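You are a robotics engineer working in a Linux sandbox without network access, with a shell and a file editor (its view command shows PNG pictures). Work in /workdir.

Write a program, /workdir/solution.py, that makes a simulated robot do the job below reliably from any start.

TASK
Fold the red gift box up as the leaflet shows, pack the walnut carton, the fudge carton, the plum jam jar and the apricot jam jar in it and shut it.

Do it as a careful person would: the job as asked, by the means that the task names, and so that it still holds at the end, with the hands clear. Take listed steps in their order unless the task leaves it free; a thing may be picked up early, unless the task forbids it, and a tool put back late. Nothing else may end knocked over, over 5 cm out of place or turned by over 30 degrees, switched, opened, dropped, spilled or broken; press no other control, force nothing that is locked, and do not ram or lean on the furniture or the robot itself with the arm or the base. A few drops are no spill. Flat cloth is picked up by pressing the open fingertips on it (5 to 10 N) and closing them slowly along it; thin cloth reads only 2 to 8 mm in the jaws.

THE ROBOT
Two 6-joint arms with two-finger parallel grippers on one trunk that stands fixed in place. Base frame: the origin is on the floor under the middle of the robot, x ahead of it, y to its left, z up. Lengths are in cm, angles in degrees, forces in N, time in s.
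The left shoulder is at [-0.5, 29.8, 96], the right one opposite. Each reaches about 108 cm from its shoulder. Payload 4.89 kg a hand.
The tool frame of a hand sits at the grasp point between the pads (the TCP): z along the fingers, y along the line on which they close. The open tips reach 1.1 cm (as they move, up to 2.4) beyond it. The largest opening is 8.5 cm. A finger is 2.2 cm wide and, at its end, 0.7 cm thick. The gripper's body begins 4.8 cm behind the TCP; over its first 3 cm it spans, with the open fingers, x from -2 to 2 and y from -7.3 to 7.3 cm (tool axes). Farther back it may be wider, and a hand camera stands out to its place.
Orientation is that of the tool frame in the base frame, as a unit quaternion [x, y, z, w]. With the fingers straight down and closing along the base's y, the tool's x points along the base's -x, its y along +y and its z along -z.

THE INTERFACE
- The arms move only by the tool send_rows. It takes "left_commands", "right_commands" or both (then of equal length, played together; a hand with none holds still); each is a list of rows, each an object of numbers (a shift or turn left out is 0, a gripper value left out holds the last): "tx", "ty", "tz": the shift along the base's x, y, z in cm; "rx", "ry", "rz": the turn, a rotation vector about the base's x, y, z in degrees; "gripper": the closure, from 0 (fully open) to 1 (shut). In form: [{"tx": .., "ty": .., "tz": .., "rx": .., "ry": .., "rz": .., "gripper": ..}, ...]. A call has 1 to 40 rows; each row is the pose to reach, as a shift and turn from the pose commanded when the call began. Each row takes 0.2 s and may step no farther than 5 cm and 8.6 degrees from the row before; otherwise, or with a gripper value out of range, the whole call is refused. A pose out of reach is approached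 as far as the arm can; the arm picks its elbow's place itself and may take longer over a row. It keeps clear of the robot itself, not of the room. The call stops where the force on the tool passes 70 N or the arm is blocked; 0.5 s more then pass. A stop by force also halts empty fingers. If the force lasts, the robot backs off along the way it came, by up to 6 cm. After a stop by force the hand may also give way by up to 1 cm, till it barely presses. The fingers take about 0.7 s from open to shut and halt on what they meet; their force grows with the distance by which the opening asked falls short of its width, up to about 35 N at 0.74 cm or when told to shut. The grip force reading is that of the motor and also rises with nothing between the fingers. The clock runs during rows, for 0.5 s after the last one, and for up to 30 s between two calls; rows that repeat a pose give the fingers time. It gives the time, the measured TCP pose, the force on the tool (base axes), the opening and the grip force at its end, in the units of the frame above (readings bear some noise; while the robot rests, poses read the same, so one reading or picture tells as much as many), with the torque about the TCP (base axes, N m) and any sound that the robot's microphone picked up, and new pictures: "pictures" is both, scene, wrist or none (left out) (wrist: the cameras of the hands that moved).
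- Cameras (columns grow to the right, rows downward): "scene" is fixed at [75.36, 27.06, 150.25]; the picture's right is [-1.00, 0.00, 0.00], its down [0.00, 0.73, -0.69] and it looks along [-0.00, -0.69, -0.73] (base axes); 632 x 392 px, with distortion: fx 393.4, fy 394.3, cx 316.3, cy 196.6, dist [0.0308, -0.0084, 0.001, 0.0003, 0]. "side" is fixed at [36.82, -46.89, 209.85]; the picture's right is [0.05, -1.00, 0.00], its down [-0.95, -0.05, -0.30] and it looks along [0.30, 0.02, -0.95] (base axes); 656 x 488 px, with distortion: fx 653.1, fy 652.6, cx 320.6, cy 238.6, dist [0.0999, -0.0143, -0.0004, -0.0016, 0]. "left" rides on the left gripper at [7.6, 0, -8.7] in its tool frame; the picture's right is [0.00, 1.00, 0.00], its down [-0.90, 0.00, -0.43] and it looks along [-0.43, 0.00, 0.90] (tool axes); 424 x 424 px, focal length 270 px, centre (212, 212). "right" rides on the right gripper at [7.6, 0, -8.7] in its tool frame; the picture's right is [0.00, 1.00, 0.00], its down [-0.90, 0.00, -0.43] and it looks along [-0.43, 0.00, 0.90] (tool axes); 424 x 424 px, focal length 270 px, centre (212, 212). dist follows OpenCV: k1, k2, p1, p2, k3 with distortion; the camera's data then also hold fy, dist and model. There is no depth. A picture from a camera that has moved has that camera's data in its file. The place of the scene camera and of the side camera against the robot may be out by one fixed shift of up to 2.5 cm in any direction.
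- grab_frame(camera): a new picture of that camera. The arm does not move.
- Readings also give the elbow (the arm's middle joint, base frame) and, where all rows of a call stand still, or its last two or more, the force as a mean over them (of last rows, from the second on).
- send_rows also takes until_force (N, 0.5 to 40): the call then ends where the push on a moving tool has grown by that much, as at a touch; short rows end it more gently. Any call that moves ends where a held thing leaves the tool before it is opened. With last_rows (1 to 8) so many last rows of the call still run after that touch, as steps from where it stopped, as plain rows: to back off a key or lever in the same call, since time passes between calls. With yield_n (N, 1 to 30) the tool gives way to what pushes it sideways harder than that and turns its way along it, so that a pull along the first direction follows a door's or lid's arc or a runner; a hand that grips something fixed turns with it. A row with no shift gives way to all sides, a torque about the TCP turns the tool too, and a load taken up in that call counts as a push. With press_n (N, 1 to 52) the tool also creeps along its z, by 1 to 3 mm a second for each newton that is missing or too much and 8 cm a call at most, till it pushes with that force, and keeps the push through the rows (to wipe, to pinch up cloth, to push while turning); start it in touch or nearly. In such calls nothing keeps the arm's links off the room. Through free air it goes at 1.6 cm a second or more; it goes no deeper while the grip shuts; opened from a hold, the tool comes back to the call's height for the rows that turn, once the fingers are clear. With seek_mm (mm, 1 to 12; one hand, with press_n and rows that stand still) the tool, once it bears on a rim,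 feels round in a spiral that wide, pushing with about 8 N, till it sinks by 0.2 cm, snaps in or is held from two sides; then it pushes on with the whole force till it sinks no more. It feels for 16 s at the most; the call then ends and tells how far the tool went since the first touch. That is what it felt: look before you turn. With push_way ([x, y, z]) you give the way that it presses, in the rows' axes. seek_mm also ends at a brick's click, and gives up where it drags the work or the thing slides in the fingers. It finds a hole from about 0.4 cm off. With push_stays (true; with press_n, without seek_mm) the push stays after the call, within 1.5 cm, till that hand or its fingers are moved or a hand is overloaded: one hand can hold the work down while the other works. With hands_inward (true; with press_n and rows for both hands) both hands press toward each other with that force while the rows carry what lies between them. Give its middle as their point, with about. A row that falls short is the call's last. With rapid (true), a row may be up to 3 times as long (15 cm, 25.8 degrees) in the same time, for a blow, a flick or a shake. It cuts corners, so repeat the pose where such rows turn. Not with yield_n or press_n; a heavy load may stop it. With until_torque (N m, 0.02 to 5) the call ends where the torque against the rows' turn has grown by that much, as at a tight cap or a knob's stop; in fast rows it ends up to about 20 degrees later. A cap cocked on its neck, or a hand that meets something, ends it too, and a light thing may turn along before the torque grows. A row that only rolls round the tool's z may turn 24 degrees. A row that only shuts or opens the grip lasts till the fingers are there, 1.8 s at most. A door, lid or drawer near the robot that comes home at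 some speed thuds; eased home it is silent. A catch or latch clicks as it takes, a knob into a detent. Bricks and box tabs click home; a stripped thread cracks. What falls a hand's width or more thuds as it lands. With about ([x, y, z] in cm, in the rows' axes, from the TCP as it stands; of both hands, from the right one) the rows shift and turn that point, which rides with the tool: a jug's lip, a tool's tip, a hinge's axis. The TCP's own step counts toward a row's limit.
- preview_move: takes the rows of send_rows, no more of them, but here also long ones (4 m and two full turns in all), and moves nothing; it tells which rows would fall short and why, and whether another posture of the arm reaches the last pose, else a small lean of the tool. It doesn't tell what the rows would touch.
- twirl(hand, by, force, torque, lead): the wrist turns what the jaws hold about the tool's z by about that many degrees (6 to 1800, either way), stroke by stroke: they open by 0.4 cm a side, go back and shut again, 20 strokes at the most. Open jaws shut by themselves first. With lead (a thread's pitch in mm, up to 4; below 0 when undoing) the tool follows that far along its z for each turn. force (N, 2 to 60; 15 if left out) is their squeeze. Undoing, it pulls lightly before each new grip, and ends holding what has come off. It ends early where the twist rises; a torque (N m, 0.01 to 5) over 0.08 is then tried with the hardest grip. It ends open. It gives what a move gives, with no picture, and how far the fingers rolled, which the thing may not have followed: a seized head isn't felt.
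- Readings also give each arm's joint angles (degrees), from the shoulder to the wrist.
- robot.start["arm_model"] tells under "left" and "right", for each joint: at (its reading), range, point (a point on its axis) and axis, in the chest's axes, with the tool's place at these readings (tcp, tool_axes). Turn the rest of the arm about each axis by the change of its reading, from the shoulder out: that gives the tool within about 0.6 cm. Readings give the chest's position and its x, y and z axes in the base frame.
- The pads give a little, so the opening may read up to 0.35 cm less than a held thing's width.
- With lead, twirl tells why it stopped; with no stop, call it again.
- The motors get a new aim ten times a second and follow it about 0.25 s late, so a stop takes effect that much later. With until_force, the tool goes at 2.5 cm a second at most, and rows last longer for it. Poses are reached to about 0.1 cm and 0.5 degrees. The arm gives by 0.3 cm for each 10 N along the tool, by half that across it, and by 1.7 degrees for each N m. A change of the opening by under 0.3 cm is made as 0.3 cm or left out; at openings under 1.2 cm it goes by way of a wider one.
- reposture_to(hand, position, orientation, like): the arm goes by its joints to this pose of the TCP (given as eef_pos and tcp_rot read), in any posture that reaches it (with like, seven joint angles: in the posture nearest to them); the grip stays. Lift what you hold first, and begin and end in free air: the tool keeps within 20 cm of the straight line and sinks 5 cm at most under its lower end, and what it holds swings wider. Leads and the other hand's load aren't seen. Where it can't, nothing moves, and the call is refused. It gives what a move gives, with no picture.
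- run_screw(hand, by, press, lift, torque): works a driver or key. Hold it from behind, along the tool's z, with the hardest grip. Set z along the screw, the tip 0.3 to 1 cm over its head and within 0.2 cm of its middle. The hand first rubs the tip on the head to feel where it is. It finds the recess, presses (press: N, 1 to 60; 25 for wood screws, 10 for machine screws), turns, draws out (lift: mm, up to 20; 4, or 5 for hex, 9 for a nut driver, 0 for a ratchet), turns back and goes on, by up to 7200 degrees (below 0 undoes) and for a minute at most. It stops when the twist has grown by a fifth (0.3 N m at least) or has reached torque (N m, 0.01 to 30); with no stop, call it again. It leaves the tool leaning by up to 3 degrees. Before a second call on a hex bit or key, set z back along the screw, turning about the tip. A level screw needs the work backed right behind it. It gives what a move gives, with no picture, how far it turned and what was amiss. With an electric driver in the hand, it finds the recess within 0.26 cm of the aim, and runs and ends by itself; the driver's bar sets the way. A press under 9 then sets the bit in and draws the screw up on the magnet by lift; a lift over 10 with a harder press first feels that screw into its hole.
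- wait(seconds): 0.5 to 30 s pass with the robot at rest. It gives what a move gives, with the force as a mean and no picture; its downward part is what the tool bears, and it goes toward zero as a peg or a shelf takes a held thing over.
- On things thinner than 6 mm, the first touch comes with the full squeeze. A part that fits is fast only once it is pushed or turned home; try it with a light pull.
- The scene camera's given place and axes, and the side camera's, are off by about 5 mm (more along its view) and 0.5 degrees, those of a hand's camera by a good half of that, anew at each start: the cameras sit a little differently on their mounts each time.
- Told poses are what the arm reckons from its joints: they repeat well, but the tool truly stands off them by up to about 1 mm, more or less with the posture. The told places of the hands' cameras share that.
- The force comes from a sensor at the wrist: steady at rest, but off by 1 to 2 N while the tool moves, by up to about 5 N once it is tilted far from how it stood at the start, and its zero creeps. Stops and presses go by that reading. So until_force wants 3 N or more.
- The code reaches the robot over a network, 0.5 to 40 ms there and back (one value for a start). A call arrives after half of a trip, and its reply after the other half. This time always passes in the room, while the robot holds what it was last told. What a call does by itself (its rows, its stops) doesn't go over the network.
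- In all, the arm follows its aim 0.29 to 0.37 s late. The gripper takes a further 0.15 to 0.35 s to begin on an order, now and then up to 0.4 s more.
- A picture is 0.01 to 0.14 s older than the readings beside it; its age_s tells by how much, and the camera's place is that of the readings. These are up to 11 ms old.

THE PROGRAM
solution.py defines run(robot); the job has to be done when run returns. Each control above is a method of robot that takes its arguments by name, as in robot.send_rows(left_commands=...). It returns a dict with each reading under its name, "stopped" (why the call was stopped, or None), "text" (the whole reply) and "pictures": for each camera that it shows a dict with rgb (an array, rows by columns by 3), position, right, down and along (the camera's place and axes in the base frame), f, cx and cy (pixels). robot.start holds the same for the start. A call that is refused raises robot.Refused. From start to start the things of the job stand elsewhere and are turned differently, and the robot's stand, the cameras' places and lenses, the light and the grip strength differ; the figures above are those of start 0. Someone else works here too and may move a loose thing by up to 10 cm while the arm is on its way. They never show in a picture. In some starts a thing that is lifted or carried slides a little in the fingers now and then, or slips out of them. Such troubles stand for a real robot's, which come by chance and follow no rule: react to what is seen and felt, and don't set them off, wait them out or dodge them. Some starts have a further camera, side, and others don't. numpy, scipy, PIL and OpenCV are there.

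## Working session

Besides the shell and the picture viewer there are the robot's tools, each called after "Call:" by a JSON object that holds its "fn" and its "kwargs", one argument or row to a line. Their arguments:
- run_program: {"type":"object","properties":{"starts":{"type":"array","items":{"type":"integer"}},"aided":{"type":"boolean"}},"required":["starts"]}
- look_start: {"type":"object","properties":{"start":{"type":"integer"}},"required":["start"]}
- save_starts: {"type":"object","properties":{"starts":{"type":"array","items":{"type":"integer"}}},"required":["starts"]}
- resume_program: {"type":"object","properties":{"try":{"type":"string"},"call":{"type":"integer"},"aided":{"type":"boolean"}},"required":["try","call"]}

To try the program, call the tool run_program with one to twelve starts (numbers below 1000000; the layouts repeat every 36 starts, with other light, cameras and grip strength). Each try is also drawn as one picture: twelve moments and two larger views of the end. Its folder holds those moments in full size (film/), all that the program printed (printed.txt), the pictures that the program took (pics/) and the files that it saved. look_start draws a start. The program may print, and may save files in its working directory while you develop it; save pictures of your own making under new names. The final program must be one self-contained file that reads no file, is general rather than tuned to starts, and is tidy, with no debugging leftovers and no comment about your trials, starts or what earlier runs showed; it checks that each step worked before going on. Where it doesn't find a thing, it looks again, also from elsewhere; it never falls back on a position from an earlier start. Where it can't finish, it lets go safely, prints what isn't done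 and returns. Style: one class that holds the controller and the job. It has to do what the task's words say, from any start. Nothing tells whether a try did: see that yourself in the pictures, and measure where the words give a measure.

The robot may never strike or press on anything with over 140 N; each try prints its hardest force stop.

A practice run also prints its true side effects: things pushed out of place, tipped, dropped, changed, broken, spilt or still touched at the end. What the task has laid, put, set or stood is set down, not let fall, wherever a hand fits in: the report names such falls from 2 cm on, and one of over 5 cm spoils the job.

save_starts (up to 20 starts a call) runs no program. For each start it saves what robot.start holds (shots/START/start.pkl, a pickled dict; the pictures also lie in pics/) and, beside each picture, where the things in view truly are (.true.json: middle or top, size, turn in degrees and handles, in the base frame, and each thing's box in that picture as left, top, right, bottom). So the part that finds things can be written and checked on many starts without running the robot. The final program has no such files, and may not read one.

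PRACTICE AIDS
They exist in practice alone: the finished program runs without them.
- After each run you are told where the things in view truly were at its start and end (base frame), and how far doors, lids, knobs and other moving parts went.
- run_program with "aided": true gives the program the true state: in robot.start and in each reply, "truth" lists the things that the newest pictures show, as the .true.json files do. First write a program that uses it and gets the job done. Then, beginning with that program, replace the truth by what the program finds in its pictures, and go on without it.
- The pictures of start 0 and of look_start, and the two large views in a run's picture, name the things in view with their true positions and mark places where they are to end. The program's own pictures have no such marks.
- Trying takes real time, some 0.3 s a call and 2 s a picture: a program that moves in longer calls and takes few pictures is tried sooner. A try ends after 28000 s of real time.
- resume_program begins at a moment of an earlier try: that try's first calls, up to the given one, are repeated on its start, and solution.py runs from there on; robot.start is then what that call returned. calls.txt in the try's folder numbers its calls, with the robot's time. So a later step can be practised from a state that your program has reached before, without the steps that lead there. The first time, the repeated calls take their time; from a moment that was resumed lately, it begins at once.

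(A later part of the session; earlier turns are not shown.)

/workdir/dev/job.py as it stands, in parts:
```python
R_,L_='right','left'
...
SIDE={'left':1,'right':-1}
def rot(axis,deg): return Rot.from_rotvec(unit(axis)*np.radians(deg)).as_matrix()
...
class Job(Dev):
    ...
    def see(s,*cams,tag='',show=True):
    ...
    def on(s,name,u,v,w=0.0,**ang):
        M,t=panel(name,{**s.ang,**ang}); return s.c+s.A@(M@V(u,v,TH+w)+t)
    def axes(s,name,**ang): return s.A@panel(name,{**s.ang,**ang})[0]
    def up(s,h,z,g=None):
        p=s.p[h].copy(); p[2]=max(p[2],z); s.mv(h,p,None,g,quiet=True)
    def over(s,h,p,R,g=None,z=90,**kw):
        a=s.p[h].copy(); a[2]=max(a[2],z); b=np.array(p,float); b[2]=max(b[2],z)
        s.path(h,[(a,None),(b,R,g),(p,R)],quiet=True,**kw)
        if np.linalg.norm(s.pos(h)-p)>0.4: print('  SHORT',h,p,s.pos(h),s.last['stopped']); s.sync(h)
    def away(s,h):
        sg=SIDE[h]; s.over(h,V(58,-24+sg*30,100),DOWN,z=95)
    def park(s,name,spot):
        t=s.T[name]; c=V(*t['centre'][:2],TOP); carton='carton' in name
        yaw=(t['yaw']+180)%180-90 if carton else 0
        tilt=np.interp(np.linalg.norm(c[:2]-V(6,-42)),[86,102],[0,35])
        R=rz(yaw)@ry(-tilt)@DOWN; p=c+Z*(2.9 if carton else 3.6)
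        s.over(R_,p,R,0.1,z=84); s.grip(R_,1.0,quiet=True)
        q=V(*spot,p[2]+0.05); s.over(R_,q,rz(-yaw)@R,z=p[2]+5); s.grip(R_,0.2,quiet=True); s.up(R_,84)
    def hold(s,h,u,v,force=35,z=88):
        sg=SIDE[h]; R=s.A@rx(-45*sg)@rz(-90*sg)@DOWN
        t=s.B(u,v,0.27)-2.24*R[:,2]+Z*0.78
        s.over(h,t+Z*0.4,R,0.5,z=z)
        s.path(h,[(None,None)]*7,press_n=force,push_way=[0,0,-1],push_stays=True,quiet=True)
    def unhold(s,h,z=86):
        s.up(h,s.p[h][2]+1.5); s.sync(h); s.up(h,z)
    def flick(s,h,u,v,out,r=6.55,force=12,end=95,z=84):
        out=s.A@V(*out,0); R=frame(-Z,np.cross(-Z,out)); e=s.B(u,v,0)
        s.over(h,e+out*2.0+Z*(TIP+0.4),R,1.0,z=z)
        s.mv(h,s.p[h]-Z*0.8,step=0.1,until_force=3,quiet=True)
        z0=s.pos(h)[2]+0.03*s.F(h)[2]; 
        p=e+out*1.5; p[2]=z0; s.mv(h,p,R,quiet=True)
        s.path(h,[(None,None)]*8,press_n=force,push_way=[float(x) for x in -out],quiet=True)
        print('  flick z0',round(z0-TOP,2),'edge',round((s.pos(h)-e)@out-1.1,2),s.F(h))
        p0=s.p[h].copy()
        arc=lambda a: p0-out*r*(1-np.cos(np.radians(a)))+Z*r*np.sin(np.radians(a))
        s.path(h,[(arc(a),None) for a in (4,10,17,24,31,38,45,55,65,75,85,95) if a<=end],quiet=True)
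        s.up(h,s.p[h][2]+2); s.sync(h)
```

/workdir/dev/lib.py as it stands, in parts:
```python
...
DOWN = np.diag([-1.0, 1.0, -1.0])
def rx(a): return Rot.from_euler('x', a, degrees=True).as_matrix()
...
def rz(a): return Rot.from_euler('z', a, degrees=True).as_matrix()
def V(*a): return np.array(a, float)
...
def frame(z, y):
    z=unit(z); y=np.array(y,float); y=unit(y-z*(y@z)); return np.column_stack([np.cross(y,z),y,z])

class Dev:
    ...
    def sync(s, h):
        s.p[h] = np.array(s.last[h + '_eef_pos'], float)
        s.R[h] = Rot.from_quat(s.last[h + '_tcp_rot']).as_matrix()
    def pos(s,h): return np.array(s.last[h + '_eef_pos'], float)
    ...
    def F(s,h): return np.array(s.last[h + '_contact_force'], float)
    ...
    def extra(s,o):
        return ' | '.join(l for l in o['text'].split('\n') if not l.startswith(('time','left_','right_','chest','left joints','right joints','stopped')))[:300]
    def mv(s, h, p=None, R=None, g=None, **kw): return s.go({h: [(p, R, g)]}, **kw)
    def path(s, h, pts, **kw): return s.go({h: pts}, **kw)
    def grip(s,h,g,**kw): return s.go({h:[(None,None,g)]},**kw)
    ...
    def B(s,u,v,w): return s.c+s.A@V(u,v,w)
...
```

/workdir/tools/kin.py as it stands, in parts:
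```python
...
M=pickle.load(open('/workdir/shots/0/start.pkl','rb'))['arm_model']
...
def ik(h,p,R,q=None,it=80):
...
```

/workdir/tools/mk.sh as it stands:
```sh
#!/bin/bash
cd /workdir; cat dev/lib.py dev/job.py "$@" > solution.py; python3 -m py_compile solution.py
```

View /workdir/runs/014_start0/film.png

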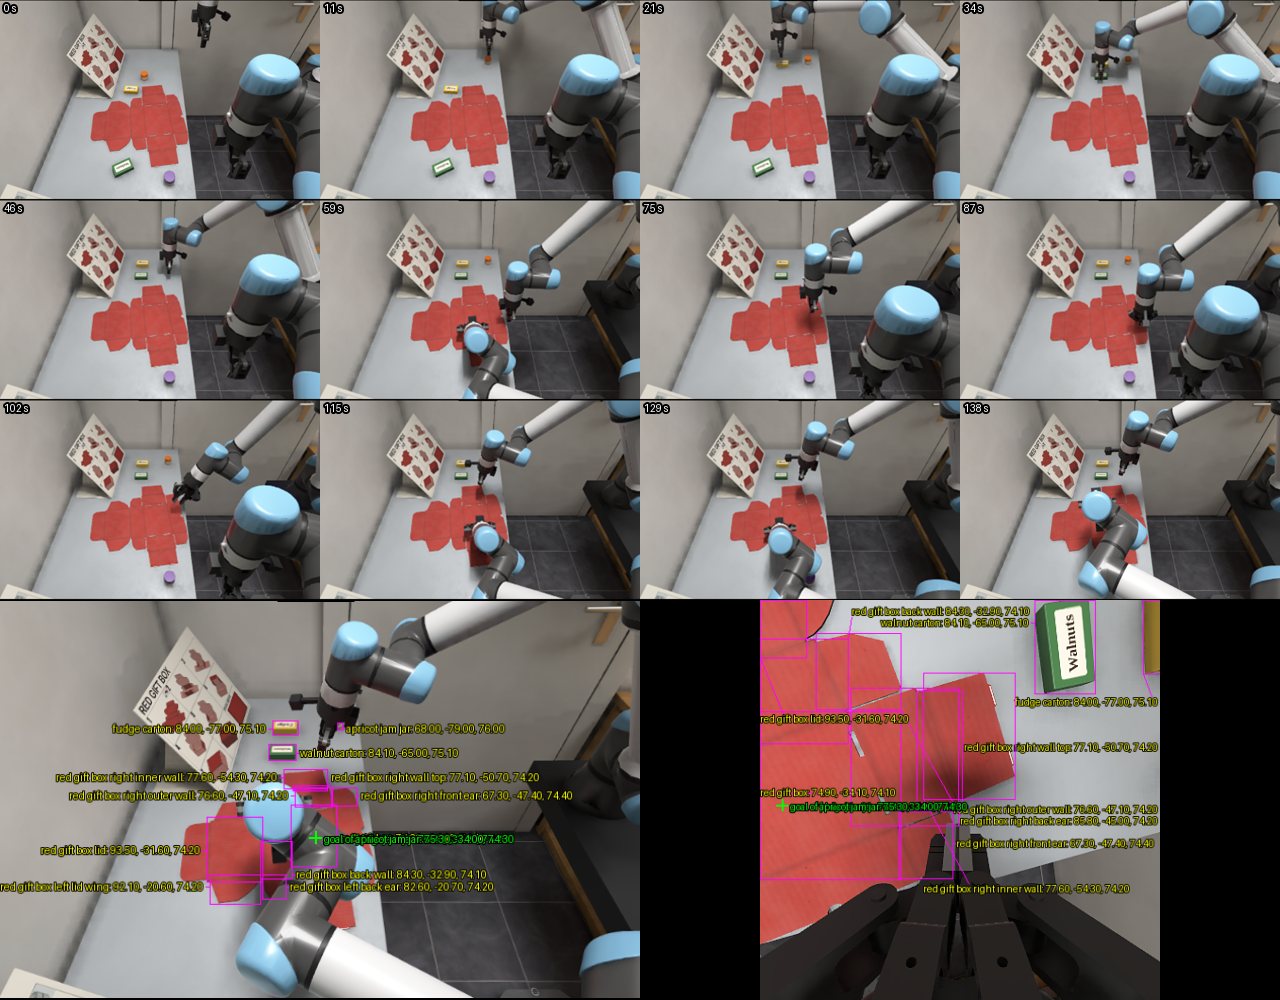

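```bash
cd /workdir && sed -n 14,36p runs/014_start0/calls.txt | tr '\n' ';'; cat dev/e4.py; cat runs/008_start0/printed.txt
```

```text
14 32.6 s send_rows;15 34.1 s send_rows;16 35.3 s send_rows;17 39.4 s send_rows;18 41.1 s send_rows;19 45.6 s send_rows;20 47.3 s send_rows;21 48.4 s send_rows;22 48.4 s grab_frame;23 52.3 s send_rows;24 55.1 s send_rows;25 59.1 s send_rows;26 61.2 s send_rows;27 62.1 s send_rows;28 64.4 s send_rows;29 67.5 s send_rows;30 68.4 s send_rows;31 70.3 s send_rows;32 71.5 s send_rows;33 75.4 s send_rows;34 75.4 s grab_frame;35 75.4 s grab_frame;36 79.2 s send_rows;def run(robot):
    d = Dev(robot); d.box(); R='right'; L='left'
    RL=rz(-60)@ry(-45)@DOWN@rz(0)
    t=d.B(4,3,0.3)
    d.path(L,[(V(62,-10,95),RL,1.0),(t-2.4*RL[:,2]+V(0,0,5),RL),(t-2.4*RL[:,2]+V(0,0,1.2),RL)],quiet=True)
    d.path(L,[(None,None)]*8,press_n=30,push_way=[0,0,-1],push_stays=True)
    v=3
    way=[float(x) for x in d.A[:,0]]
    for nm,Rr,g,off,tip,f in [('side6',d.A@DOWN,1,1.1,2.42,6),('side12',d.A@DOWN,1,1.1,2.42,12),('pad6',d.A@rz(90)@DOWN,0.5,-2.14,2.24,6),('pad12',d.A@rz(90)@DOWN,0.5,-2.14,2.24,12)]:
        if off<0: Rr=d.A@ry(-0)@rz(90)@DOWN; g=0.75; off=1.04+0.0; tip=2.44; continue
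        d.path(R,[(d.B(-13.6-off,v,12),Rr,g),(d.B(-13.6-off,v,tip+.03),Rr),(d.B(-12.9-off,v,tip+.03),Rr)],quiet=True)
        d.path(R,[(None,None)]*8,press_n=f,push_way=way)
        q=d.A.T@(d.pos(R)-d.c); print(nm,'contact',q)
        r=6.55
        pts=[(d.p[R]+d.A@V(r*(1-np.cos(a)),0,r*np.sin(a)*0.9),None) for a in np.radians([4,10,17,24,31,38,45])]
        d.path(R,pts); d.look('side',tag=nm)
        if d.T['red gift box front wall']['now']>20: break
    for a in (45,60,75,90):
        d.mv(R,d.B(-6.15-r*np.cos(np.radians(a))-1.1,v,2.2+r*np.sin(np.radians(a))*min(1,1.15-a/200)),step=0.3); d.look('side',tag=a)
    d.path(R,[(d.B(-15,v,7),Rr)],step=1); d.look('side','right')
    robot.wait(seconds=10); d.look('side')
#2 t=7.0 l: p=[ 77.4  -29.15  76.66] err=[0. 0. 0.] F=[-9.7  5.  31.1] gap=0.0  
#4 t=13.3 r: p=[ 60.57 -32.8   76.42] err=[0. 0. 0.] F=[-6.4 -1.1  2.8] gap=0.0  
side6 contact [-13.87   3.01   2.42]
#5 t=16.3 r: p=[ 62.66 -32.66  80.59] err=[ 0.19 -0.09  0.  ] F=[-0.4 -0.3 -0.2] gap=0.0  
  LOOK side6 ([74.7, -34.1, 74.1], 7.0, 0) 
#8 t=20.6 r: p=[ 60.65 -32.89  76.43] err=[0. 0. 0.] F=[-9.9 -1.2  4.2] gap=0.0  
side12 contact [-13.8    2.91   2.43]
#9 t=22.7 r: p=[ 62.44 -32.72  80.81] err=[-0.11 -0.06  0.21] F=[-16.6  -3.7   8.9] gap=0.0  
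  LOOK side12 ([75.0, -34.1, 74.1], 8.0, 0) fw=41
#11 t=23.6 r: p=[ 62.41 -32.72  80.76] err=[-0.13 -0.15  0.28] F=[-17.   -3.7  10.1] gap=0.0  
  LOOK 45 ([75.0, -34.1, 74.1], 8.0, 0) fw=41
#13 t=25.4 r: p=[ 63.76 -32.52  81.99] err=[-0.13 -0.11  0.97] F=[-22.6  -5.4  26.6] gap=0.0  
  LOOK 60 ([75.0, -34.1, 74.1], 8.0, 0) fw=56
#15 t=27.3 r: p=[ 65.87 -32.25  82.85] err=[ 0.41 -0.04  1.75] F=[-12.8  -2.5  40.1] gap=0.0  
  LOOK 75 ([75.0, -34.1, 74.1], 7.0, 0) fw=77
#17 t=29.3 r: p=[ 68.06 -31.93  82.99] err=[0.92 0.08 2.2 ] F=[ 1.8  0.9 44.8] gap=0.0  
  LOOK 90 ([75.0, -34.1, 74.1], 7.0, 0) fw=97
#19 t=32.6 r: p=[ 59.79 -32.8   81.1 ] err=[0.34 0.15 0.1 ] F=[-0.1  0.1  0. ] gap=0.0  
  LOOK  ([75.0, -34.1, 74.1], 7.0, 0) fw=43
  LOOK  ([75.0, -34.1, 74.1], 7.0, 0) fw=43
```

```bash
cd /workdir && python3 - <<'E'
import sys
sys.path.insert(0,'tools'); sys.path.insert(0,'dev')
from kin import *; from lib import *
for h in M: print(h,M[h]['range'],M[h]['at'])
for h,p in (('left',V(72,-18,78)),('right',V(72,-35,78))):
  for nm,R in (('down',DOWN),('rz90',rz(90)@DOWN),('rz-90',rz(-90)@DOWN),('holdL',rx(-45)@rz(-90)@DOWN),('holdL2',rx(-45)@rz(90)@DOWN)):
    q,e=ik(h,p,R); print(h,nm,q,round(e,2))
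E
python3 - <<'E'
import re
s=open('/workdir/dev/job.py').read()
s=s.replace("print('  SHORT',h,p,s.pos(h),s.last['stopped'])","print('  SHORT',h,p,s.pos(h),s.last[h+'_joint angles'],s.extra(s.last))")
s=s.replace("def flick(s,h,u,v,out,r=6.55,force=12,end=95,z=84):","def flick(s,h,u,v,out,r=6.55,force=12,end=95,z=84,c=0.3):")
s=s.replace("arc=lambda a: p0-out*r*(1-np.cos(np.radians(a)))+Z*r*np.sin(np.radians(a))","def arc(a): q=r-c*min(1,a/20); return p0-out*(r-q*np.cos(np.radians(a)))+Z*q*np.sin(np.radians(a))")
s=s.replace("        s.up(h,s.p[h][2]+2); s.sync(h)","        print('   end F',s.F(h)); s.up(h,s.p[h][2]+2); s.sync(h)")
open('/workdir/dev/job.py','w').write(s)
E
cat > dev/e9.py <<'E'
def run(robot):
    d=Job(robot); d.see(); d.mv(L_,V(55,25,102),quiet=True)
    for n,sp in (('apricot jam jar',(68,-79)),('fudge carton',(84,-77)),('walnut carton',(84,-65)),('plum jam jar',(68,-67))): d.park(n,sp)
    d.away(R_); d.see(tag='parked')
    d.hold(L_,3,3.5); d.flick(R_,-12.7,3.5,(-1,0)); d.unhold(L_); d.away(L_); d.see('side',R_,tag='front')
E
tools/mk.sh dev/e9.py
```

```text
left [[-170.0, 170.0], [-95.0, 112.0], [0.0, 0.0], [2.0, 164.0], [-66.0, 273.0], [-170.0, 170.0], [-175.0, 175.0]] [28.11, 21.92, 0.0, 82.09, 103.99, 89.99, 28.09]
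right [[-170.0, 170.0], [-95.0, 112.0], [0.0, 0.0], [2.0, 164.0], [-66.0, 273.0], [-170.0, 170.0], [-175.0, 175.0]] [-27.67, 0.65, 0.0, 102.15, 102.87, 89.98, -27.59]
left down [ 33.63  69.81  32.62 102.44  90.    33.63] 0.01
left rz90 [ 33.63  69.8   32.66 102.47  90.   123.63] 0.02
left rz-90 [ 33.63  69.83  32.58 102.42  90.   -56.37] 0.0
left holdL [ 23.2   62.14  66.36 150.01  49.47 -58.76] 0.0
left holdL2 [ 23.21  62.14  66.35 149.99  49.47 121.24] 0.0
right down [ -5.6   38.66  94.8  133.47  90.    -5.6 ] 0.0
right rz90 [ -5.6   38.67  94.79 133.46  90.   -95.6 ] 0.0
right rz-90 [ -5.59  38.66  94.8  133.46  90.    84.41] 0.0
right holdL [  9.07  47.83  87.42 126.29 134.29 102.73] 0.0
right holdL2 [  9.07  47.84  87.4  126.27 134.29 -77.27] 0.0
```

Call:
{"fn": "run_program", "kwargs": {
  "starts": [0],
  "aided": true
}}

```text
start 0: the program ran to its end; ended at 80 s after 37 calls; force stops 0; side effects: none; picture: runs/015_start0/film.png
truly, at the start (base frame, cm): red gift box middle [74.7, -34.1, 74.1], turned -83.0 degrees; walnut carton middle [88.1, -9.5, 75.1], turned -63.0 degrees; red gift box inside top [75.1, -34.0, 74.3], turned -83.0 degrees; fudge carton middle [88.9, -53.5, 75.1], turned -94.0 degrees; plum jam jar middle [70.1, -4.7, 76.0], turned -65.0 degrees; apricot jam jar middle [82.2, -64.0, 76.0], turned -72.0 degrees; jar lid middle [72.5, 12.0, 75.3], turned 0.0 degrees; red gift box right front ear middle [67.0, -47.4, 74.1], turned to -0.0 degrees (shut 90.0, open 0.0); red gift box left inner wall middle [72.0, -13.9, 74.1], turned to 0.0 degrees (shut 90.0, open 0.0); red gift box left wall top middle [72.5, -17.4, 74.1], turned to 0.0 degrees (shut 90.0, open 0.0); red gift box left front ear middle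 [63.8, -23.1, 74.1], turned to -0.0 degrees (shut 90.0, open 0.0); red gift box front wall middle [65.3, -35.3, 74.1], turned to 0.0 degrees (shut 90.0, open 0.0); red gift box right wall top middle [76.9, -50.7, 74.1], turned to 0.0 degrees (shut 90.0, open 0.0); red gift box right outer wall middle [76.4, -47.1, 74.1], turned to 0.0 degrees (shut 90.0, open 0.0); red gift box right inner wall middle [77.3, -54.3, 74.1], turned to 0.0 degrees (shut 90.0, open 0.0); red gift box left outer wall middle [73.0, -21.0, 74.1], turned to 0.0 degrees (shut 90.0, open 0.0)
truly, at the end (base frame, cm): red gift box middle [75.1, -34.0, 74.1], turned -83.0 degrees; walnut carton middle [84.0, -65.0, 75.1], turned -90.0 degrees; red gift box inside top [75.5, -34.0, 74.3], turned -83.0 degrees; fudge carton middle [89.5, -55.1, 75.1], turned -94.0 degrees; plum jam jar middle [68.0, -67.0, 76.0], turned -65.0 degrees; apricot jam jar middle [68.0, -79.0, 76.0], turned -72.0 degrees; red gift box front wall middle [65.8, -35.2, 74.4], turned to 4.3 degrees (shut 90.0, open 0.0); red gift box left front ear middle [64.4, -23.0, 74.4], turned to 0.0 degrees (shut 90.0, open 0.0); red gift box left outer wall middle [73.5, -21.0, 74.2], turned to 0.4 degrees (shut 90.0, open 0.0); red gift box left wall top middle [73.1, -17.4, 74.2], turned to -0.1 degrees (shut 90.0, open 0.0); red gift box right front ear middle [67.4, -47.3, 74.4], turned to 0.0 degrees (shut 90.0, open 0.0); red gift box back wall middle [84.5, -32.9, 74.2], turned to 0.1 degrees (shut 90.0, open 0.0); red gift box right outer wall middle [76.8, -47.1, 74.2], turned to 0.1 degrees (shut 90.0, open 0.0); red gift box left inner wall middle [72.6, -13.8, 74.2], turned to -0.1 degrees (shut 90.0, open 0.0); red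 gift box left back ear middle [82.9, -20.7, 74.2], turned to 0.0 degrees (shut 90.0, open 0.0); red gift box right wall top middle [77.2, -50.7, 74.2], turned to -0.0 degrees (shut 90.0, open 0.0)
truly, parts that move: red gift box right front ear turns from 90 (shut) to 0 (open) degrees: -0 at the start, -0 to -0 on the way, 0 at the end; red gift box left inner wall turns from 90 (shut) to 0 (open) degrees: 0 at the start, -0.1 to 0 on the way, -0.1 at the end; red gift box left wall top turns from 90 (shut) to 0 (open) degrees: 0 at the start, -0.1 to 0 on the way, -0.1 at the end; red gift box left front ear turns from 90 (shut) to 0 (open) degrees: -0 at the start, -0 to -0 on the way, 0 at the end; red gift box front wall turns from 90 (shut) to 0 (open) degrees: 0 at the start, 0 to 4.3 on the way, 4.3 at the end; red gift box right wall top turns from 90 (shut) to 0 (open) degrees: 0 at the start, 0 to 0 on the way, -0 at the end; red gift box right outer wall turns from 90 (shut) to 0 (open) degrees: 0 at the start, 0 to 0.3 on the way, 0.1 at the end; red gift box right inner wall turns from 90 (shut) to 0 (open) degrees: 0 at the start, 0 to 0 on the way, 0 at the end
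 SEE  #1 ([74.7, -34.1, 74.1], 7.0, 0) 
  SHORT right [ 88.9 -53.5  76.9] [ 89.02 -53.65  77.44] [-17.0, 59.9, 0.0, 53.7, 113.9, 90.7, -12.8] 
 SEE parked #24 ([74.7, -34.1, 74.1], 7.0, 0) 
  flick z0 2.47 edge -0.04 [-11.6  -1.3   2.4]
   end F [-0.8 -0.2  0.2]
 SEE front #37 ([75.1, -34.0, 74.1], 7.0, 0) fw=4
```

```bash
cd /workdir && cat > dev/e10.py <<'E'
def run(robot):
    d=Job(robot); d.see(); h=R_; way=None
    d.hold(L_,3,3.5,force=45)
    for force,c,angs,dz in ((12,.3,(4,10,17,24),0),(12,.3,(10,24),0),(20,.3,(4,10,17,24),0),(20,.3,(10,24),0),(20,.0,(24,),0),(20,.3,(10,24),-.1),(28,.3,(10,24),0)):
        d.see(show=False)
        out=d.A@V(-1,0,0); R=frame(-Z,np.cross(-Z,out)); e=d.B(-12.7,3.5,0); r=6.55
        d.over(h,e-out*1.0+Z*(TIP+0.9),R,1.0,z=78); d.path(h,[(None,None)]*5,press_n=10,push_way=[0,0,-1],quiet=True); d.up(h,77.5); d.sync(h)
        p=e+out*1.6+Z*(TIP+dz); d.over(h,p,R,z=77.5); f0=d.F(h)
        d.path(h,[(None,None)]*10,press_n=force,push_way=[float(x) for x in -out],quiet=True)
        p0=d.p[h].copy(); f1=d.F(h); d.see(show=False); a0=d.ang['fw']; c0=d.c.copy()
        def arc(a): q=r-c*min(1,a/20); return p0-out*(r-q*np.cos(np.radians(a)))+Z*q*np.sin(np.radians(a))
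        d.path(h,[(arc(a),None) for a in angs],quiet=True); f2=d.F(h); z=d.pos(h)[2]-TOP-TIP
        d.see(show=False); a1=d.ang['fw']; robot.wait(seconds=2); d.see(show=False); a2=d.ang['fw']
        print(force,c,angs,dz,'f0',f0,'f1',f1,'z',round(p0[2]-TOP,2),'a0',a0,'| f2',f2,'a',a1,a2,'slip',round(z-r*np.sin(np.radians(a1)),2),'box',d.c-c0,'L',d.pos(L_),d.F(L_))
        d.mv(h,d.p[h]+out*1.5,quiet=True); d.sync(h); d.see(show=False); print('   rest',d.ang['fw'])
E
tools/mk.sh dev/e10.py
```

```text
(no output)
```

Call:
{"fn": "resume_program", "kwargs": {
  "try": "015_start0",
  "call": 23,
  "aided": true
}}

```text
start 0: the program ran to its end; ended at 153 s after 94 calls; force stops 0; side effects: gift is still touched; picture: runs/016_start0/film.png
truly, at the start (base frame, cm): red gift box middle [74.7, -34.1, 74.1], turned -83.0 degrees; walnut carton middle [88.1, -9.5, 75.1], turned -63.0 degrees; red gift box inside top [75.1, -34.0, 74.3], turned -83.0 degrees; fudge carton middle [88.9, -53.5, 75.1], turned -94.0 degrees; plum jam jar middle [70.1, -4.7, 76.0], turned -65.0 degrees; apricot jam jar middle [82.2, -64.0, 76.0], turned -72.0 degrees; jar lid middle [72.5, 12.0, 75.3], turned 0.0 degrees; red gift box right front ear middle [67.0, -47.4, 74.1], turned to -0.0 degrees (shut 90.0, open 0.0); red gift box left inner wall middle [72.0, -13.9, 74.1], turned to 0.0 degrees (shut 90.0, open 0.0); red gift box left wall top middle [72.5, -17.4, 74.1], turned to 0.0 degrees (shut 90.0, open 0.0); red gift box left front ear middle [63.8, -23.1, 74.1], turned to -0.0 degrees (shut 90.0, open 0.0); red gift box front wall middle [65.3, -35.3, 74.1], turned to 0.0 degrees (shut 90.0, open 0.0); red gift box right wall top middle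 [76.9, -50.7, 74.1], turned to 0.0 degrees (shut 90.0, open 0.0); red gift box right outer wall middle [76.4, -47.1, 74.1], turned to 0.0 degrees (shut 90.0, open 0.0); red gift box right inner wall middle [77.3, -54.3, 74.1], turned to 0.0 degrees (shut 90.0, open 0.0); red gift box left outer wall middle [73.0, -21.0, 74.1], turned to 0.0 degrees (shut 90.0, open 0.0)
truly, at the end (base frame, cm): red gift box middle [75.6, -34.0, 74.1], turned -83.0 degrees; walnut carton middle [84.0, -65.0, 75.1], turned -90.0 degrees; red gift box inside top [76.0, -33.9, 74.3], turned -83.0 degrees; fudge carton middle [89.5, -55.1, 75.1], turned -94.0 degrees; plum jam jar middle [68.0, -67.0, 76.0], turned -65.0 degrees; apricot jam jar middle [68.0, -79.0, 76.0], turned -72.0 degrees; red gift box front wall middle [66.3, -35.1, 74.9], turned to 13.6 degrees (shut 90.0, open 0.0); red gift box left outer wall middle [74.0, -20.9, 74.2], turned to 0.6 degrees (shut 90.0, open 0.0); red gift box back wall middle [85.0, -32.8, 74.2], turned to 0.1 degrees (shut 90.0, open 0.0); red gift box left back ear middle [83.4, -20.7, 74.2], turned to 0.1 degrees (shut 90.0, open 0.0); red gift box left front ear middle [65.0, -22.9, 74.9], turned to 0.0 degrees (shut 90.0, open 0.0); red gift box left wall top middle [73.6, -17.3, 74.2], turned to -0.0 degrees (shut 90.0, open 0.0); red gift box left inner wall middle [73.1, -13.8, 74.2], turned to -0.1 degrees (shut 90.0, open 0.0); red gift box right front ear middle [67.9, -47.2, 74.9], turned to -0.0 degrees (shut 90.0, open 0.0); red gift box lid middle [94.2, -31.7, 74.2], turned to -0.1 degrees (shut 90.0, open 0.0); red gift box left lid wing middle [92.9, -20.6, 74.2], turned to 0.0 degrees (shut 90.0, open 0.0)
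truly, parts that move: red gift box right front ear turns from 90 (shut) to 0 (open) degrees: -0 at the start, -0.1 to -0 on the way, -0 at the end; red gift box left inner wall turns from 90 (shut) to 0 (open) degrees: 0 at the start, -0.1 to 0 on the way, -0.1 at the end; red gift box left wall top turns from 90 (shut) to 0 (open) degrees: 0 at the start, 0 to 0 on the way, -0 at the end; red gift box left front ear turns from 90 (shut) to 0 (open) degrees: -0 at the start, -0 to -0 on the way, 0 at the end; red gift box front wall turns from 90 (shut) to 0 (open) degrees: 0 at the start, 0 to 32 on the way, 13.6 at the end; red gift box right wall top turns from 90 (shut) to 0 (open) degrees: 0 at the start, 0 to 0 on the way, 0 at the end; red gift box right outer wall turns from 90 (shut) to 0 (open) degrees: 0 at the start, 0 to 0 on the way, 0 at the end; red gift box right inner wall turns from 90 (shut) to 0 (open) degrees: 0 at the start, 0 to 0 on the way, 0 at the end
 SEE  #1 ([74.7, -34.1, 74.1], 7.0, 0) 
12 0.3 (4, 10, 17, 24) 0 f0 [ 0.  -0.1  0.1] f1 [-12.4  -1.6   4.1] z 2.46 a0 0.0 | f2 [-16.4  -3.9   1.8] a 21.8 21.8 slip 0.05 box [0.2 0.  0. ] L [ 77.23 -28.59  76.48] [-4.3  5.2 44. ]
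   rest 6.2
12 0.3 (10, 24) 0 f0 [0.  0.  0.2] f1 [-10.9  -1.8   3.1] z 2.44 a0 5.0 | f2 [-14.   -3.5   1.9] a 27.6 27.9 slip -0.52 box [0. 0. 0.] L [ 77.23 -28.61  76.48] [-4.1  3.7 44.2]
   rest 10.5
20 0.3 (4, 10, 17, 24) 0 f0 [ 0.4 -0.2  0.4] f1 [-18.7  -1.7   5.2] z 2.44 a0 6.0 | f2 [-21.8  -3.9   6.8] a 28.5 28.8 slip -0.65 box [0.1 0.1 0. ] L [ 77.39 -28.58  76.48] [ 1.   1.6 42.5]
   rest 11.5
20 0.3 (10, 24) 0 f0 [-0.1  0.1  0.8] f1 [-19.3  -2.1   5.2] z 2.44 a0 6.5 | f2 [-20.1  -3.    6.4] a 30.3 30.6 slip -0.7 box [0. 0. 0.] L [ 77.42 -28.59  76.47] [ 2.3  1.4 42.5]
   rest 12.6
20 0.0 (24,) 0 f0 [ 0.4 -0.4  0.2] f1 [-19.5  -5.2   5.2] z 2.45 a0 6.8 | f2 [-10.1  -2.    1.2] a 30.8 31.1 slip -0.74 box [0. 0. 0.] L [ 77.43 -28.6   76.46] [ 1.2  1.4 43.5]
   rest 12.7
20 0.3 (10, 24) -0.1 f0 [0.2 0.9 3.9] f1 [-19.5  -2.1   8. ] z 2.42 a0 6.9 | f2 [-20.6  -3.3   6.2] a 28.5 29.4 slip -0.76 box [0. 0. 0.] L [ 77.44 -28.6   76.46] [ 2.5  1.1 42.7]
   rest 11.8
28 0.3 (10, 24) 0 f0 [ 0.  -0.3  0.7] f1 [-25.9  -5.1   6.2] z 2.44 a0 7.0 | f2 [-23.3  -3.3   8.7] a 31.7 32.0 slip -0.76 box [0.1 0.  0. ] L [ 77.58 -28.63  76.44] [ 4.8  2.2 42.9]
   rest 13.6
```

```bash
cd /workdir
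python3 - <<'E'
s=open('/workdir/dev/job.py').read()
i=s.index("    def hold(s")
s=s[:i]+'''    def hold(s,h,u,v,force=45,z=88,tilt=25,slim=False):
        sg=SIDE[h]; a=np.radians(tilt)
        if slim: R=s.A@rx(-tilt*sg)@DOWN; t=s.B(u,v,0.27)-TIP*R[:,2]+Z*0.47*np.sin(a); g=1.0
        else: R=s.A@rx(-tilt*sg)@rz(-90*sg)@DOWN; t=s.B(u,v,0.27)-2.24*R[:,2]+Z*1.1*np.sin(a); g=0.5
        s.over(h,t+Z*0.4,R,g,z=z)
        s.path(h,[(None,None)]*7,press_n=force,push_way=[0,0,-1],push_stays=True,quiet=True)
    def unhold(s,h,z=86):
        s.up(h,s.p[h][2]+1.5); s.sync(h); s.up(h,z)
    def flick(s,h,u,v,out,r,end,wait=0,force=14,z=85):
        out=s.A@V(*out,0); R=frame(-Z,np.cross(-Z,out)); e=s.B(u,v,0)
        s.over(h,e+out*1.7+Z*TIP,R,1.0,z=z)
        s.path(h,[(None,None)]*8,press_n=force,push_way=[float(x) for x in -out],quiet=True)
        p0=s.p[h].copy(); print('  flick edge',round((s.pos(h)-e)@out-1.1,2),s.F(h))
        def arc(a,c): q=r-c; return p0-out*(r-q*np.cos(np.radians(a)))+Z*q*np.sin(np.radians(a))
        pts=[arc(4,.06),arc(10,.15),arc(17,.25),arc(24,.3),arc(30,.3),arc(30,.3),arc(30,-.8),arc(12,-.8),arc(0,-.8)+Z*.1,arc(1,-.8),arc(1,.1),arc(1,.1),arc(8,.2),arc(16,.25),arc(24,.3),arc(32,.3)]
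        if end<=60: pts+=[arc(end,.3)]
        else:
            q=r-1.2; a=np.radians(end); last=p0-out*(r-q*np.cos(a))+Z*q*np.sin(a)
            pts+=[pts[-1]+(last-pts[-1])*k/4 for k in (1,2,3,4)]
        s.path(h,[(p,None) for p in pts],quiet=True)
        if wait: s.r.wait(seconds=wait)
        s.see(tag='flick end'); s.path(h,[(s.p[h]+out*(1.5 if end<=60 else 4.5),None)],quiet=True); s.up(h,z); s.sync(h)
    def front_ear(s,h):
        sg=SIDE[h]; R=s.A@rz(-45*sg)@DOWN
        P=lambda u,v: s.B(u,v*sg,3.6+TIP)
        s.over(h,P(-12.5,13.5),R,1.0,z=86)
        s.path(h,[(P(-7,13.5),R),(P(-4.5,12.5),R),(P(-3.5,11),R),(P(-3.5,10.1),R)],step=1.5,quiet=True)
        s.r.wait(seconds=6); s.see(tag='ear end')
        s.path(h,[(P(-3.5,14),R)],quiet=True); s.up(h,86)
    def square_up(s,c):
        h=R_
        def pinch(a,v=-3.0):
            M=s.axes('fw',fw=a); R=frame(M@V(1,0,0),-M@V(0,0,1))
            return s.on('fw',-10.0,v,fw=a)-TIP*R[:,2],R
        p,R=pinch(60)
        s.over(h,p-R[:,2]*4,R,0.5,z=86); s.mv(h,p,quiet=True); s.grip(h,1.0,quiet=True)
        s.path(h,[pinch(x) for x in (70,80,90)],quiet=True)
        s.c=V(*c,TOP); s.A=np.eye(3); p,R=pinch(90)
        s.mv(h,p,R,step=1.5,turn=3,quiet=True)
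        s.path(h,[pinch(x) for x in (97,105)],quiet=True); s.r.wait(seconds=7)
        s.path(h,[pinch(x) for x in (90,80,70,60)],quiet=True); s.grip(h,0.6,quiet=True); s.mv(h,s.p[h]-s.R[h][:,2]*4,quiet=True); s.up(h,86)
    def back_wall(s):
        h=R_
        def pinch(a,e,lean):
            M=s.axes('rbe',bw=a,rbe=e); n=M[:,2]
            z=rot(n,lean)@M[:,1]; R=frame(z,n)
            return s.on('rbe',9.6,-13.0,bw=a,rbe=e)-1.4*R[:,2],R
        p,R=pinch(0,62,-35); print(R)
        s.over(h,p-R[:,2]*4,R,0.55,z=86); s.mv(h,p,quiet=True); s.grip(h,1.0,quiet=True)
        s.path(h,[pinch(a,62+a*.3,-35-a*.4) for a in (0,10,20,30,40,50,60,70,80,90,98,104)]); s.r.wait(seconds=7); s.see('side','scene',tag='back held')
        s.path(h,[pinch(a,e,-35-104*.4) for a,e in ((90,85),(75,75),(60,62))],quiet=True)
        s.grip(h,0.6,quiet=True); s.mv(h,s.p[h]-s.R[h][:,2]*4,quiet=True); s.up(h,86)
'''
s=s.replace("V(58,-24+sg*30,100)","V(58,-20+sg*35,100)")
open('/workdir/dev/job.py','w').write(s)
E
cat > dev/e11.py <<'E'
def run(robot):
    d=Job(robot); d.see()
    d.hold(L_,3,3.5,tilt=45); d.flick(R_,-12.7,3.5,(-1,0),6.55,102,1); d.unhold(L_); d.away(L_); d.see(tag='front')
    d.square_up((68,-23)); d.see(tag='moved')
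    d.hold(R_,0,-3.5); d.flick(L_,0,23.45,(0,1),6.33,45); d.unhold(R_,78)
    d.hold(R_,8.6,-3.5,z=78); d.flick(L_,8.6,15.15,(0,1),5.65,102,6); d.unhold(R_,78)
    d.hold(R_,1,-3.5,z=78); d.front_ear(L_); d.unhold(R_); d.over(R_,V(68,-48,88),DOWN); d.see(tag='left done')
    d.hold(L_,1,3.5); d.flick(R_,0,-23.45,(0,-1),6.33,45); d.front_ear(R_); d.unhold(L_,78)
    d.hold(L_,8.6,2.5,z=83,tilt=35); d.flick(R_,8.6,-15.15,(0,-1),5.65,102,6); d.unhold(L_,83); d.see(tag='right done')
    d.hold(L_,-3,3.5,z=83,slim=True); d.back_wall(); d.see('side','scene',tag='back done')
E
tools/mk.sh dev/e11.py
```

```text
(no output)
```

Call:
{"fn": "resume_program", "kwargs": {
  "try": "015_start0",
  "call": 23,
  "aided": true
}}

```text
start 0: the program ran to its end; ended at 264 s after 102 calls; force stops 2, the hardest at 91 N; side effects: none; picture: runs/017_start0/film.png
truly, at the start (base frame, cm): red gift box middle [74.7, -34.1, 74.1], turned -83.0 degrees; walnut carton middle [88.1, -9.5, 75.1], turned -63.0 degrees; red gift box inside top [75.1, -34.0, 74.3], turned -83.0 degrees; fudge carton middle [88.9, -53.5, 75.1], turned -94.0 degrees; plum jam jar middle [70.1, -4.7, 76.0], turned -65.0 degrees; apricot jam jar middle [82.2, -64.0, 76.0], turned -72.0 degrees; jar lid middle [72.5, 12.0, 75.3], turned 0.0 degrees; red gift box right front ear middle [67.0, -47.4, 74.1], turned to -0.0 degrees (shut 90.0, open 0.0); red gift box left inner wall middle [72.0, -13.9, 74.1], turned to 0.0 degrees (shut 90.0, open 0.0); red gift box left wall top middle [72.5, -17.4, 74.1], turned to 0.0 degrees (shut 90.0, open 0.0); red gift box left front ear middle [63.8, -23.1, 74.1], turned to -0.0 degrees (shut 90.0, open 0.0); red gift box front wall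 middle [65.3, -35.3, 74.1], turned to 0.0 degrees (shut 90.0, open 0.0); red gift box right wall top middle [76.9, -50.7, 74.1], turned to 0.0 degrees (shut 90.0, open 0.0); red gift box right outer wall middle [76.4, -47.1, 74.1], turned to 0.0 degrees (shut 90.0, open 0.0); red gift box right inner wall middle [77.3, -54.3, 74.1], turned to 0.0 degrees (shut 90.0, open 0.0); red gift box left outer wall middle [73.0, -21.0, 74.1], turned to 0.0 degrees (shut 90.0, open 0.0)
truly, at the end (base frame, cm): red gift box middle [69.1, -22.5, 74.5], turned -94.0 degrees; walnut carton middle [84.0, -65.0, 75.1], turned -90.0 degrees; red gift box inside top [69.5, -22.5, 74.6], turned -94.0 degrees; fudge carton middle [89.5, -55.1, 75.1], turned -94.0 degrees; plum jam jar middle [68.0, -67.0, 76.0], turned -65.0 degrees; apricot jam jar middle [68.0, -79.0, 76.0], turned -72.0 degrees; red gift box front wall middle [61.3, -22.0, 77.7], turned to 57.0 degrees (shut 90.0, open 0.0); red gift box left front ear middle [64.0, -10.8, 78.7], turned to 50.0 degrees (shut 90.0, open 0.0); red gift box right front ear middle [62.7, -33.0, 78.8], turned to 59.4 degrees (shut 90.0, open 0.0); red gift box left outer wall middle [70.0, -9.4, 74.5], turned to 0.0 degrees (shut 90.0, open 0.0); red gift box right outer wall middle [68.2, -35.6, 74.5], turned to 0.0 degrees (shut 90.0, open 0.0); red gift box right back ear middle [77.6, -33.8, 76.7], turned to 62.9 degrees (shut 90.0, open 0.0); red gift box right wall top middle [67.9, -39.2, 74.5], turned to -0.3 degrees (shut 90.0, open 0.0); red gift box right inner wall middle [67.7, -42.7, 75.3], turned to 13.9 degrees (shut 90.0, open 0.0); red gift box back wall middle [78.5, -23.1, 74.2], turned to 4.1 degrees (shut 90.0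, open 0.0); red gift box left wall top middle [70.2, -5.7, 74.5], turned to -0.1 degrees (shut 90.0, open 0.0)
truly, parts that move: red gift box right front ear turns from 90 (shut) to 0 (open) degrees: -0 at the start, -0 to 103.9 on the way, 59.4 at the end; red gift box left inner wall turns from 90 (shut) to 0 (open) degrees: 0 at the start, -0.1 to 40.7 on the way, 15.7 at the end; red gift box left wall top turns from 90 (shut) to 0 (open) degrees: 0 at the start, -0.1 to 6.8 on the way, -0.1 at the end; red gift box left front ear turns from 90 (shut) to 0 (open) degrees: -0 at the start, -0 to 103.4 on the way, 50 at the end; red gift box front wall turns from 90 (shut) to 0 (open) degrees: 0 at the start, 0 to 104.8 on the way, 57 at the end; red gift box right wall top turns from 90 (shut) to 0 (open) degrees: 0 at the start, -0.3 to 8.9 on the way, -0.3 at the end; red gift box right outer wall turns from 90 (shut) to 0 (open) degrees: 0 at the start, -0.1 to 0.3 on the way, 0 at the end; red gift box right inner wall turns from 90 (shut) to 0 (open) degrees: 0 at the start, -0.1 to 39.5 on the way, 13.9 at the end
 SEE  #1 ([74.7, -34.1, 74.1], 7.0, 0) 
  flick edge -0.07 [-12.7  -1.9   4. ]
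 SEE flick end #7 ([75.1, -34.0, 74.1], 7.0, 0) fw=105
 SEE front #13 ([75.0, -34.0, 74.1], 7.0, 0) fw=55
 SEE moved #24 ([68.1, -23.1, 74.2], 0.0, 0) fw=60
  flick edge -0.02 [ 0.6 12.1  0.3]
 SEE flick end #30 ([68.1, -23.2, 74.1], 0.0, 0) fw=60 liw=41 lwt=7
  flick edge -0.08 [-1.9 14.   3. ]
 SEE flick end #40 ([68.3, -23.3, 74.2], -1.0, 0) lbe=109 liw=16
 SEE ear end #49 ([68.3, -23.3, 74.1], -1.0, 0) fw=67 lfe=103 liw=16
 SEE left done #55 ([68.3, -23.3, 74.1], -1.0, 0) fw=61 lbe=62 lfe=59 liw=16
  flick edge 0.02 [ -1.1 -14.5  -0.1]
 SEE flick end #61 ([68.3, -23.3, 74.1], -1.0, 0) fw=61 lbe=62 lfe=59 riw=40 rwt=9
 SEE ear end #66 ([68.3, -23.3, 74.1], -1.0, 0) fw=67 lbe=62 lfe=59 rfe=103 riw=15
  flick edge -0.02 [ -1.2 -14.6   1.6]
 SEE flick end #76 ([68.4, -23.3, 74.2], -1.0, 0) lbe=62 rbe=109 rfe=59
 SEE right done #81 ([68.4, -23.3, 74.1], -1.0, 0) lbe=62 rbe=63 riw=15
[[-0.81  0.02  0.58]
 [ 0.28  0.88  0.37]
 [-0.51  0.47 -0.72]]
#87 t=249.6 r: p=[ 75.17 -34.68  79.3 ] err=[0. 0. 0.] F=[4.7 7.2 4.6] gap=0.32 STOP:stopped in row 8 (left hand): the force on the tool passed its limit at 70  stops so far: 1, the hardest at 70 N
 SEE back held #89 ([68.5, -23.4, 74.3], -1.0, 2) bw=17 fw=57 lfe=50 rbe=69 riw=15
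 SEE back done #95 ([69.1, -22.5, 74.5], -4.0, 3) bw=4 fw=57 lfe=50 rbe=63 rfe=59 riw=14
```

```bash
cd /workdir && python3 - <<'E'
import cv2,glob
im=cv2.imread('runs/017_start0/film.png'); print(im.shape); cv2.imwrite('view/a.png',im[400:])
E
tail -22 runs/017_start0/calls.txt | tr '\n' ';'
```

```text
(1000, 1280, 3)
104 231.0 s wait;105 231.1 s grab_frame;106 232.2 s send_rows;107 233.3 s send_rows;108 234.2 s send_rows;109 235.2 s send_rows;110 235.2 s grab_frame;111 238.9 s send_rows;112 241.0 s send_rows;113 245.1 s send_rows;114 246.1 s send_rows;115 247.6 s send_rows;116 249.6 s send_rows;117 257.1 s wait;118 257.2 s grab_frame;119 257.2 s grab_frame;120 258.7 s send_rows;121 261.6 s send_rows;122 262.5 s send_rows;123 263.4 s send_rows;124 263.5 s grab_frame;125 263.5 s grab_frame;
```

View /workdir/view/a.png

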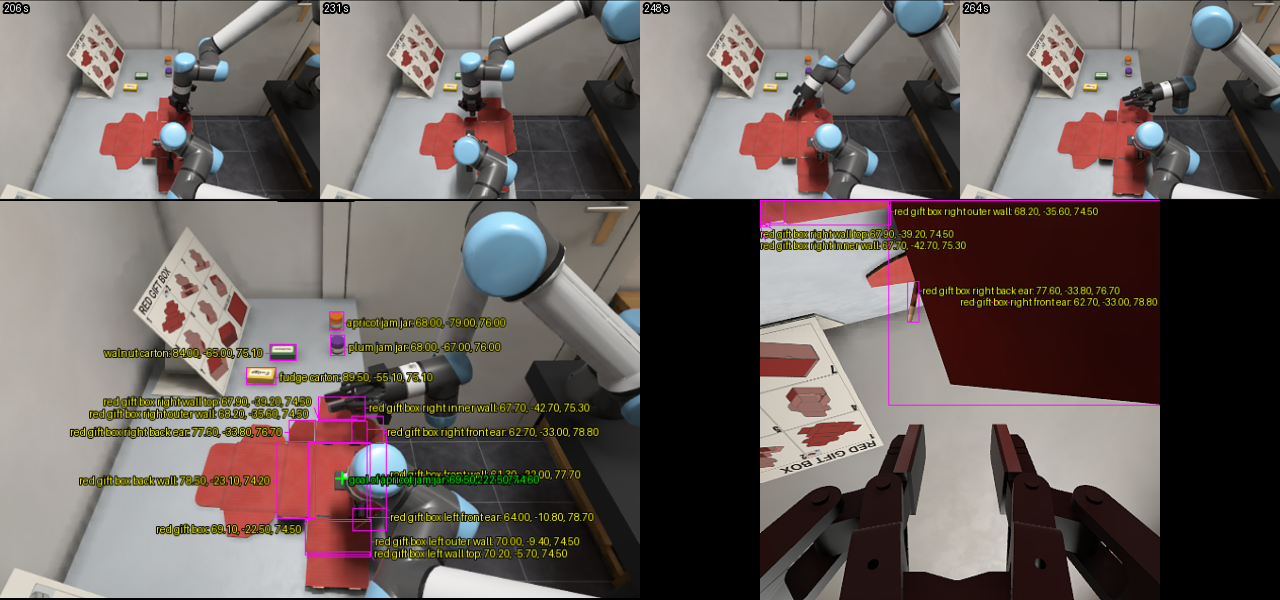

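```bash
cd /workdir && python3 - <<'E'
s=open('/workdir/dev/job.py').read()
s=s.replace("pinch(0,62,-35); print(R)","pinch(0,62,35)").replace("-35-a*.4","35+a*.4").replace("-35-104*.4","35+104*.4")
s=s.replace("""        else: R=s.A@rx(-tilt*sg)@rz(-90*sg)@DOWN; t=s.B(u,v,0.27)-2.24*R[:,2]+Z*1.1*np.sin(a); g=0.5""","""        else: R=s.A@rx(-tilt*sg)@rz(-90*sg)@DOWN; t=s.B(u,v,0.27)-2.24*R[:,2]+Z*1.1*np.sin(a)""")
s=s.replace("tilt=25,slim=False)","tilt=25,slim=False,g=0.5)")
open('/workdir/dev/job.py','w').write(s)
E
cat > dev/e12.py <<'E'
def run(robot):
    d=Job(robot); d.see('side','scene')
    d.hold(L_,-2.5,2,z=84,g=0.9,force=35); d.back_wall(); d.see('side','scene',tag='back done')
E
tools/mk.sh dev/e12.py
```

```text
(no output)
```

Call:
{"fn": "resume_program", "kwargs": {
  "try": "017_start0",
  "call": 109,
  "aided": true
}}

```text
start 0: the program ran to its end; ended at 262 s after 17 calls; force stops 0; side effects: gift is still touched; picture: runs/018_start0/film.png
truly, at the start (base frame, cm): red gift box middle [74.7, -34.1, 74.1], turned -83.0 degrees; walnut carton middle [88.1, -9.5, 75.1], turned -63.0 degrees; red gift box inside top [75.1, -34.0, 74.3], turned -83.0 degrees; fudge carton middle [88.9, -53.5, 75.1], turned -94.0 degrees; plum jam jar middle [70.1, -4.7, 76.0], turned -65.0 degrees; apricot jam jar middle [82.2, -64.0, 76.0], turned -72.0 degrees; jar lid middle [72.5, 12.0, 75.3], turned 0.0 degrees; red gift box right front ear middle [67.0, -47.4, 74.1], turned to -0.0 degrees (shut 90.0, open 0.0); red gift box left inner wall middle [72.0, -13.9, 74.1], turned to 0.0 degrees (shut 90.0, open 0.0); red gift box left wall top middle [72.5, -17.4, 74.1], turned to 0.0 degrees (shut 90.0, open 0.0); red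 gift box left front ear middle [63.8, -23.1, 74.1], turned to -0.0 degrees (shut 90.0, open 0.0); red gift box front wall middle [65.3, -35.3, 74.1], turned to 0.0 degrees (shut 90.0, open 0.0); red gift box right wall top middle [76.9, -50.7, 74.1], turned to 0.0 degrees (shut 90.0, open 0.0); red gift box right outer wall middle [76.4, -47.1, 74.1], turned to 0.0 degrees (shut 90.0, open 0.0); red gift box right inner wall middle [77.3, -54.3, 74.1], turned to 0.0 degrees (shut 90.0, open 0.0); red gift box left outer wall middle [73.0, -21.0, 74.1], turned to 0.0 degrees (shut 90.0, open 0.0)
truly, at the end (base frame, cm): red gift box middle [68.1, -23.5, 74.1], turned -93.0 degrees; walnut carton middle [84.0, -65.0, 75.1], turned -90.0 degrees; red gift box inside top [68.5, -23.6, 74.3], turned -93.0 degrees; fudge carton middle [89.5, -55.1, 75.1], turned -94.0 degrees; plum jam jar middle [68.0, -67.0, 76.0], turned -65.0 degrees; apricot jam jar middle [68.0, -79.0, 76.0], turned -72.0 degrees; red gift box front wall middle [60.3, -23.1, 77.0], turned to 60.5 degrees (shut 90.0, open 0.0); red gift box right back ear middle [74.3, -34.6, 78.1], turned to 62.9 degrees (shut 90.0, open 0.0); red gift box left front ear middle [63.0, -12.3, 78.1], turned to 58.9 degrees (shut 90.0, open 0.0); red gift box right lid wing middle [83.0, -35.5, 82.6], turned to 0.1 degrees (shut 90.0, open 0.0); red gift box left outer wall middle [68.7, -10.4, 74.2], turned to 0.3 degrees (shut 90.0, open 0.0); red gift box back wall middle [76.7, -24.0, 76.4], turned to 42.0 degrees (shut 90.0, open 0.0); red gift box left back ear middle [75.5, -13.1, 78.1], turned to 62.3 degrees (shut 90.0, open 0.0); red gift box right outer wall middle [67.4, -36.7, 74.2], turned to 0.0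 degrees (shut 90.0, open 0.0); red gift box left wall top middle [68.9, -6.8, 74.2], turned to 0.0 degrees (shut 90.0, open 0.0); red gift box right front ear middle [61.8, -34.1, 78.1], turned to 59.1 degrees (shut 90.0, open 0.0)
truly, parts that move: red gift box right front ear turns from 90 (shut) to 0 (open) degrees: -0 at the start, -0 to 103.9 on the way, 59.1 at the end; red gift box left inner wall turns from 90 (shut) to 0 (open) degrees: 0 at the start, -0.1 to 40.7 on the way, 15.7 at the end; red gift box left wall top turns from 90 (shut) to 0 (open) degrees: 0 at the start, 0 to 6.8 on the way, 0 at the end; red gift box left front ear turns from 90 (shut) to 0 (open) degrees: -0 at the start, -0 to 103.4 on the way, 58.9 at the end; red gift box front wall turns from 90 (shut) to 0 (open) degrees: 0 at the start, 0 to 104.8 on the way, 60.5 at the end; red gift box right wall top turns from 90 (shut) to 0 (open) degrees: 0 at the start, -0.1 to 8.9 on the way, -0.1 at the end; red gift box right outer wall turns from 90 (shut) to 0 (open) degrees: 0 at the start, -0.1 to 0.3 on the way, 0 at the end; red gift box right inner wall turns from 90 (shut) to 0 (open) degrees: 0 at the start, -0.1 to 39.5 on the way, 15.1 at the end
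 SEE  #2 ([68.4, -23.3, 74.1], -1.0, 0) lbe=62 rbe=63 riw=15
#8 t=248.5 r: p=[ 69.67 -32.88  78.76] err=[ 0.15 -0.27  0.88] F=[10.2 -5.7  9.7] gap=0.32  
 SEE back held #10 ([68.1, -23.5, 74.1], -3.0, 0) bw=87 fw=60 lbe=62 lfe=59 rbe=92 rfe=59
 SEE back done #16 ([68.1, -23.5, 74.1], -3.0, 0) bw=42 fw=60 lbe=62 lfe=59 rbe=63 rfe=59
```

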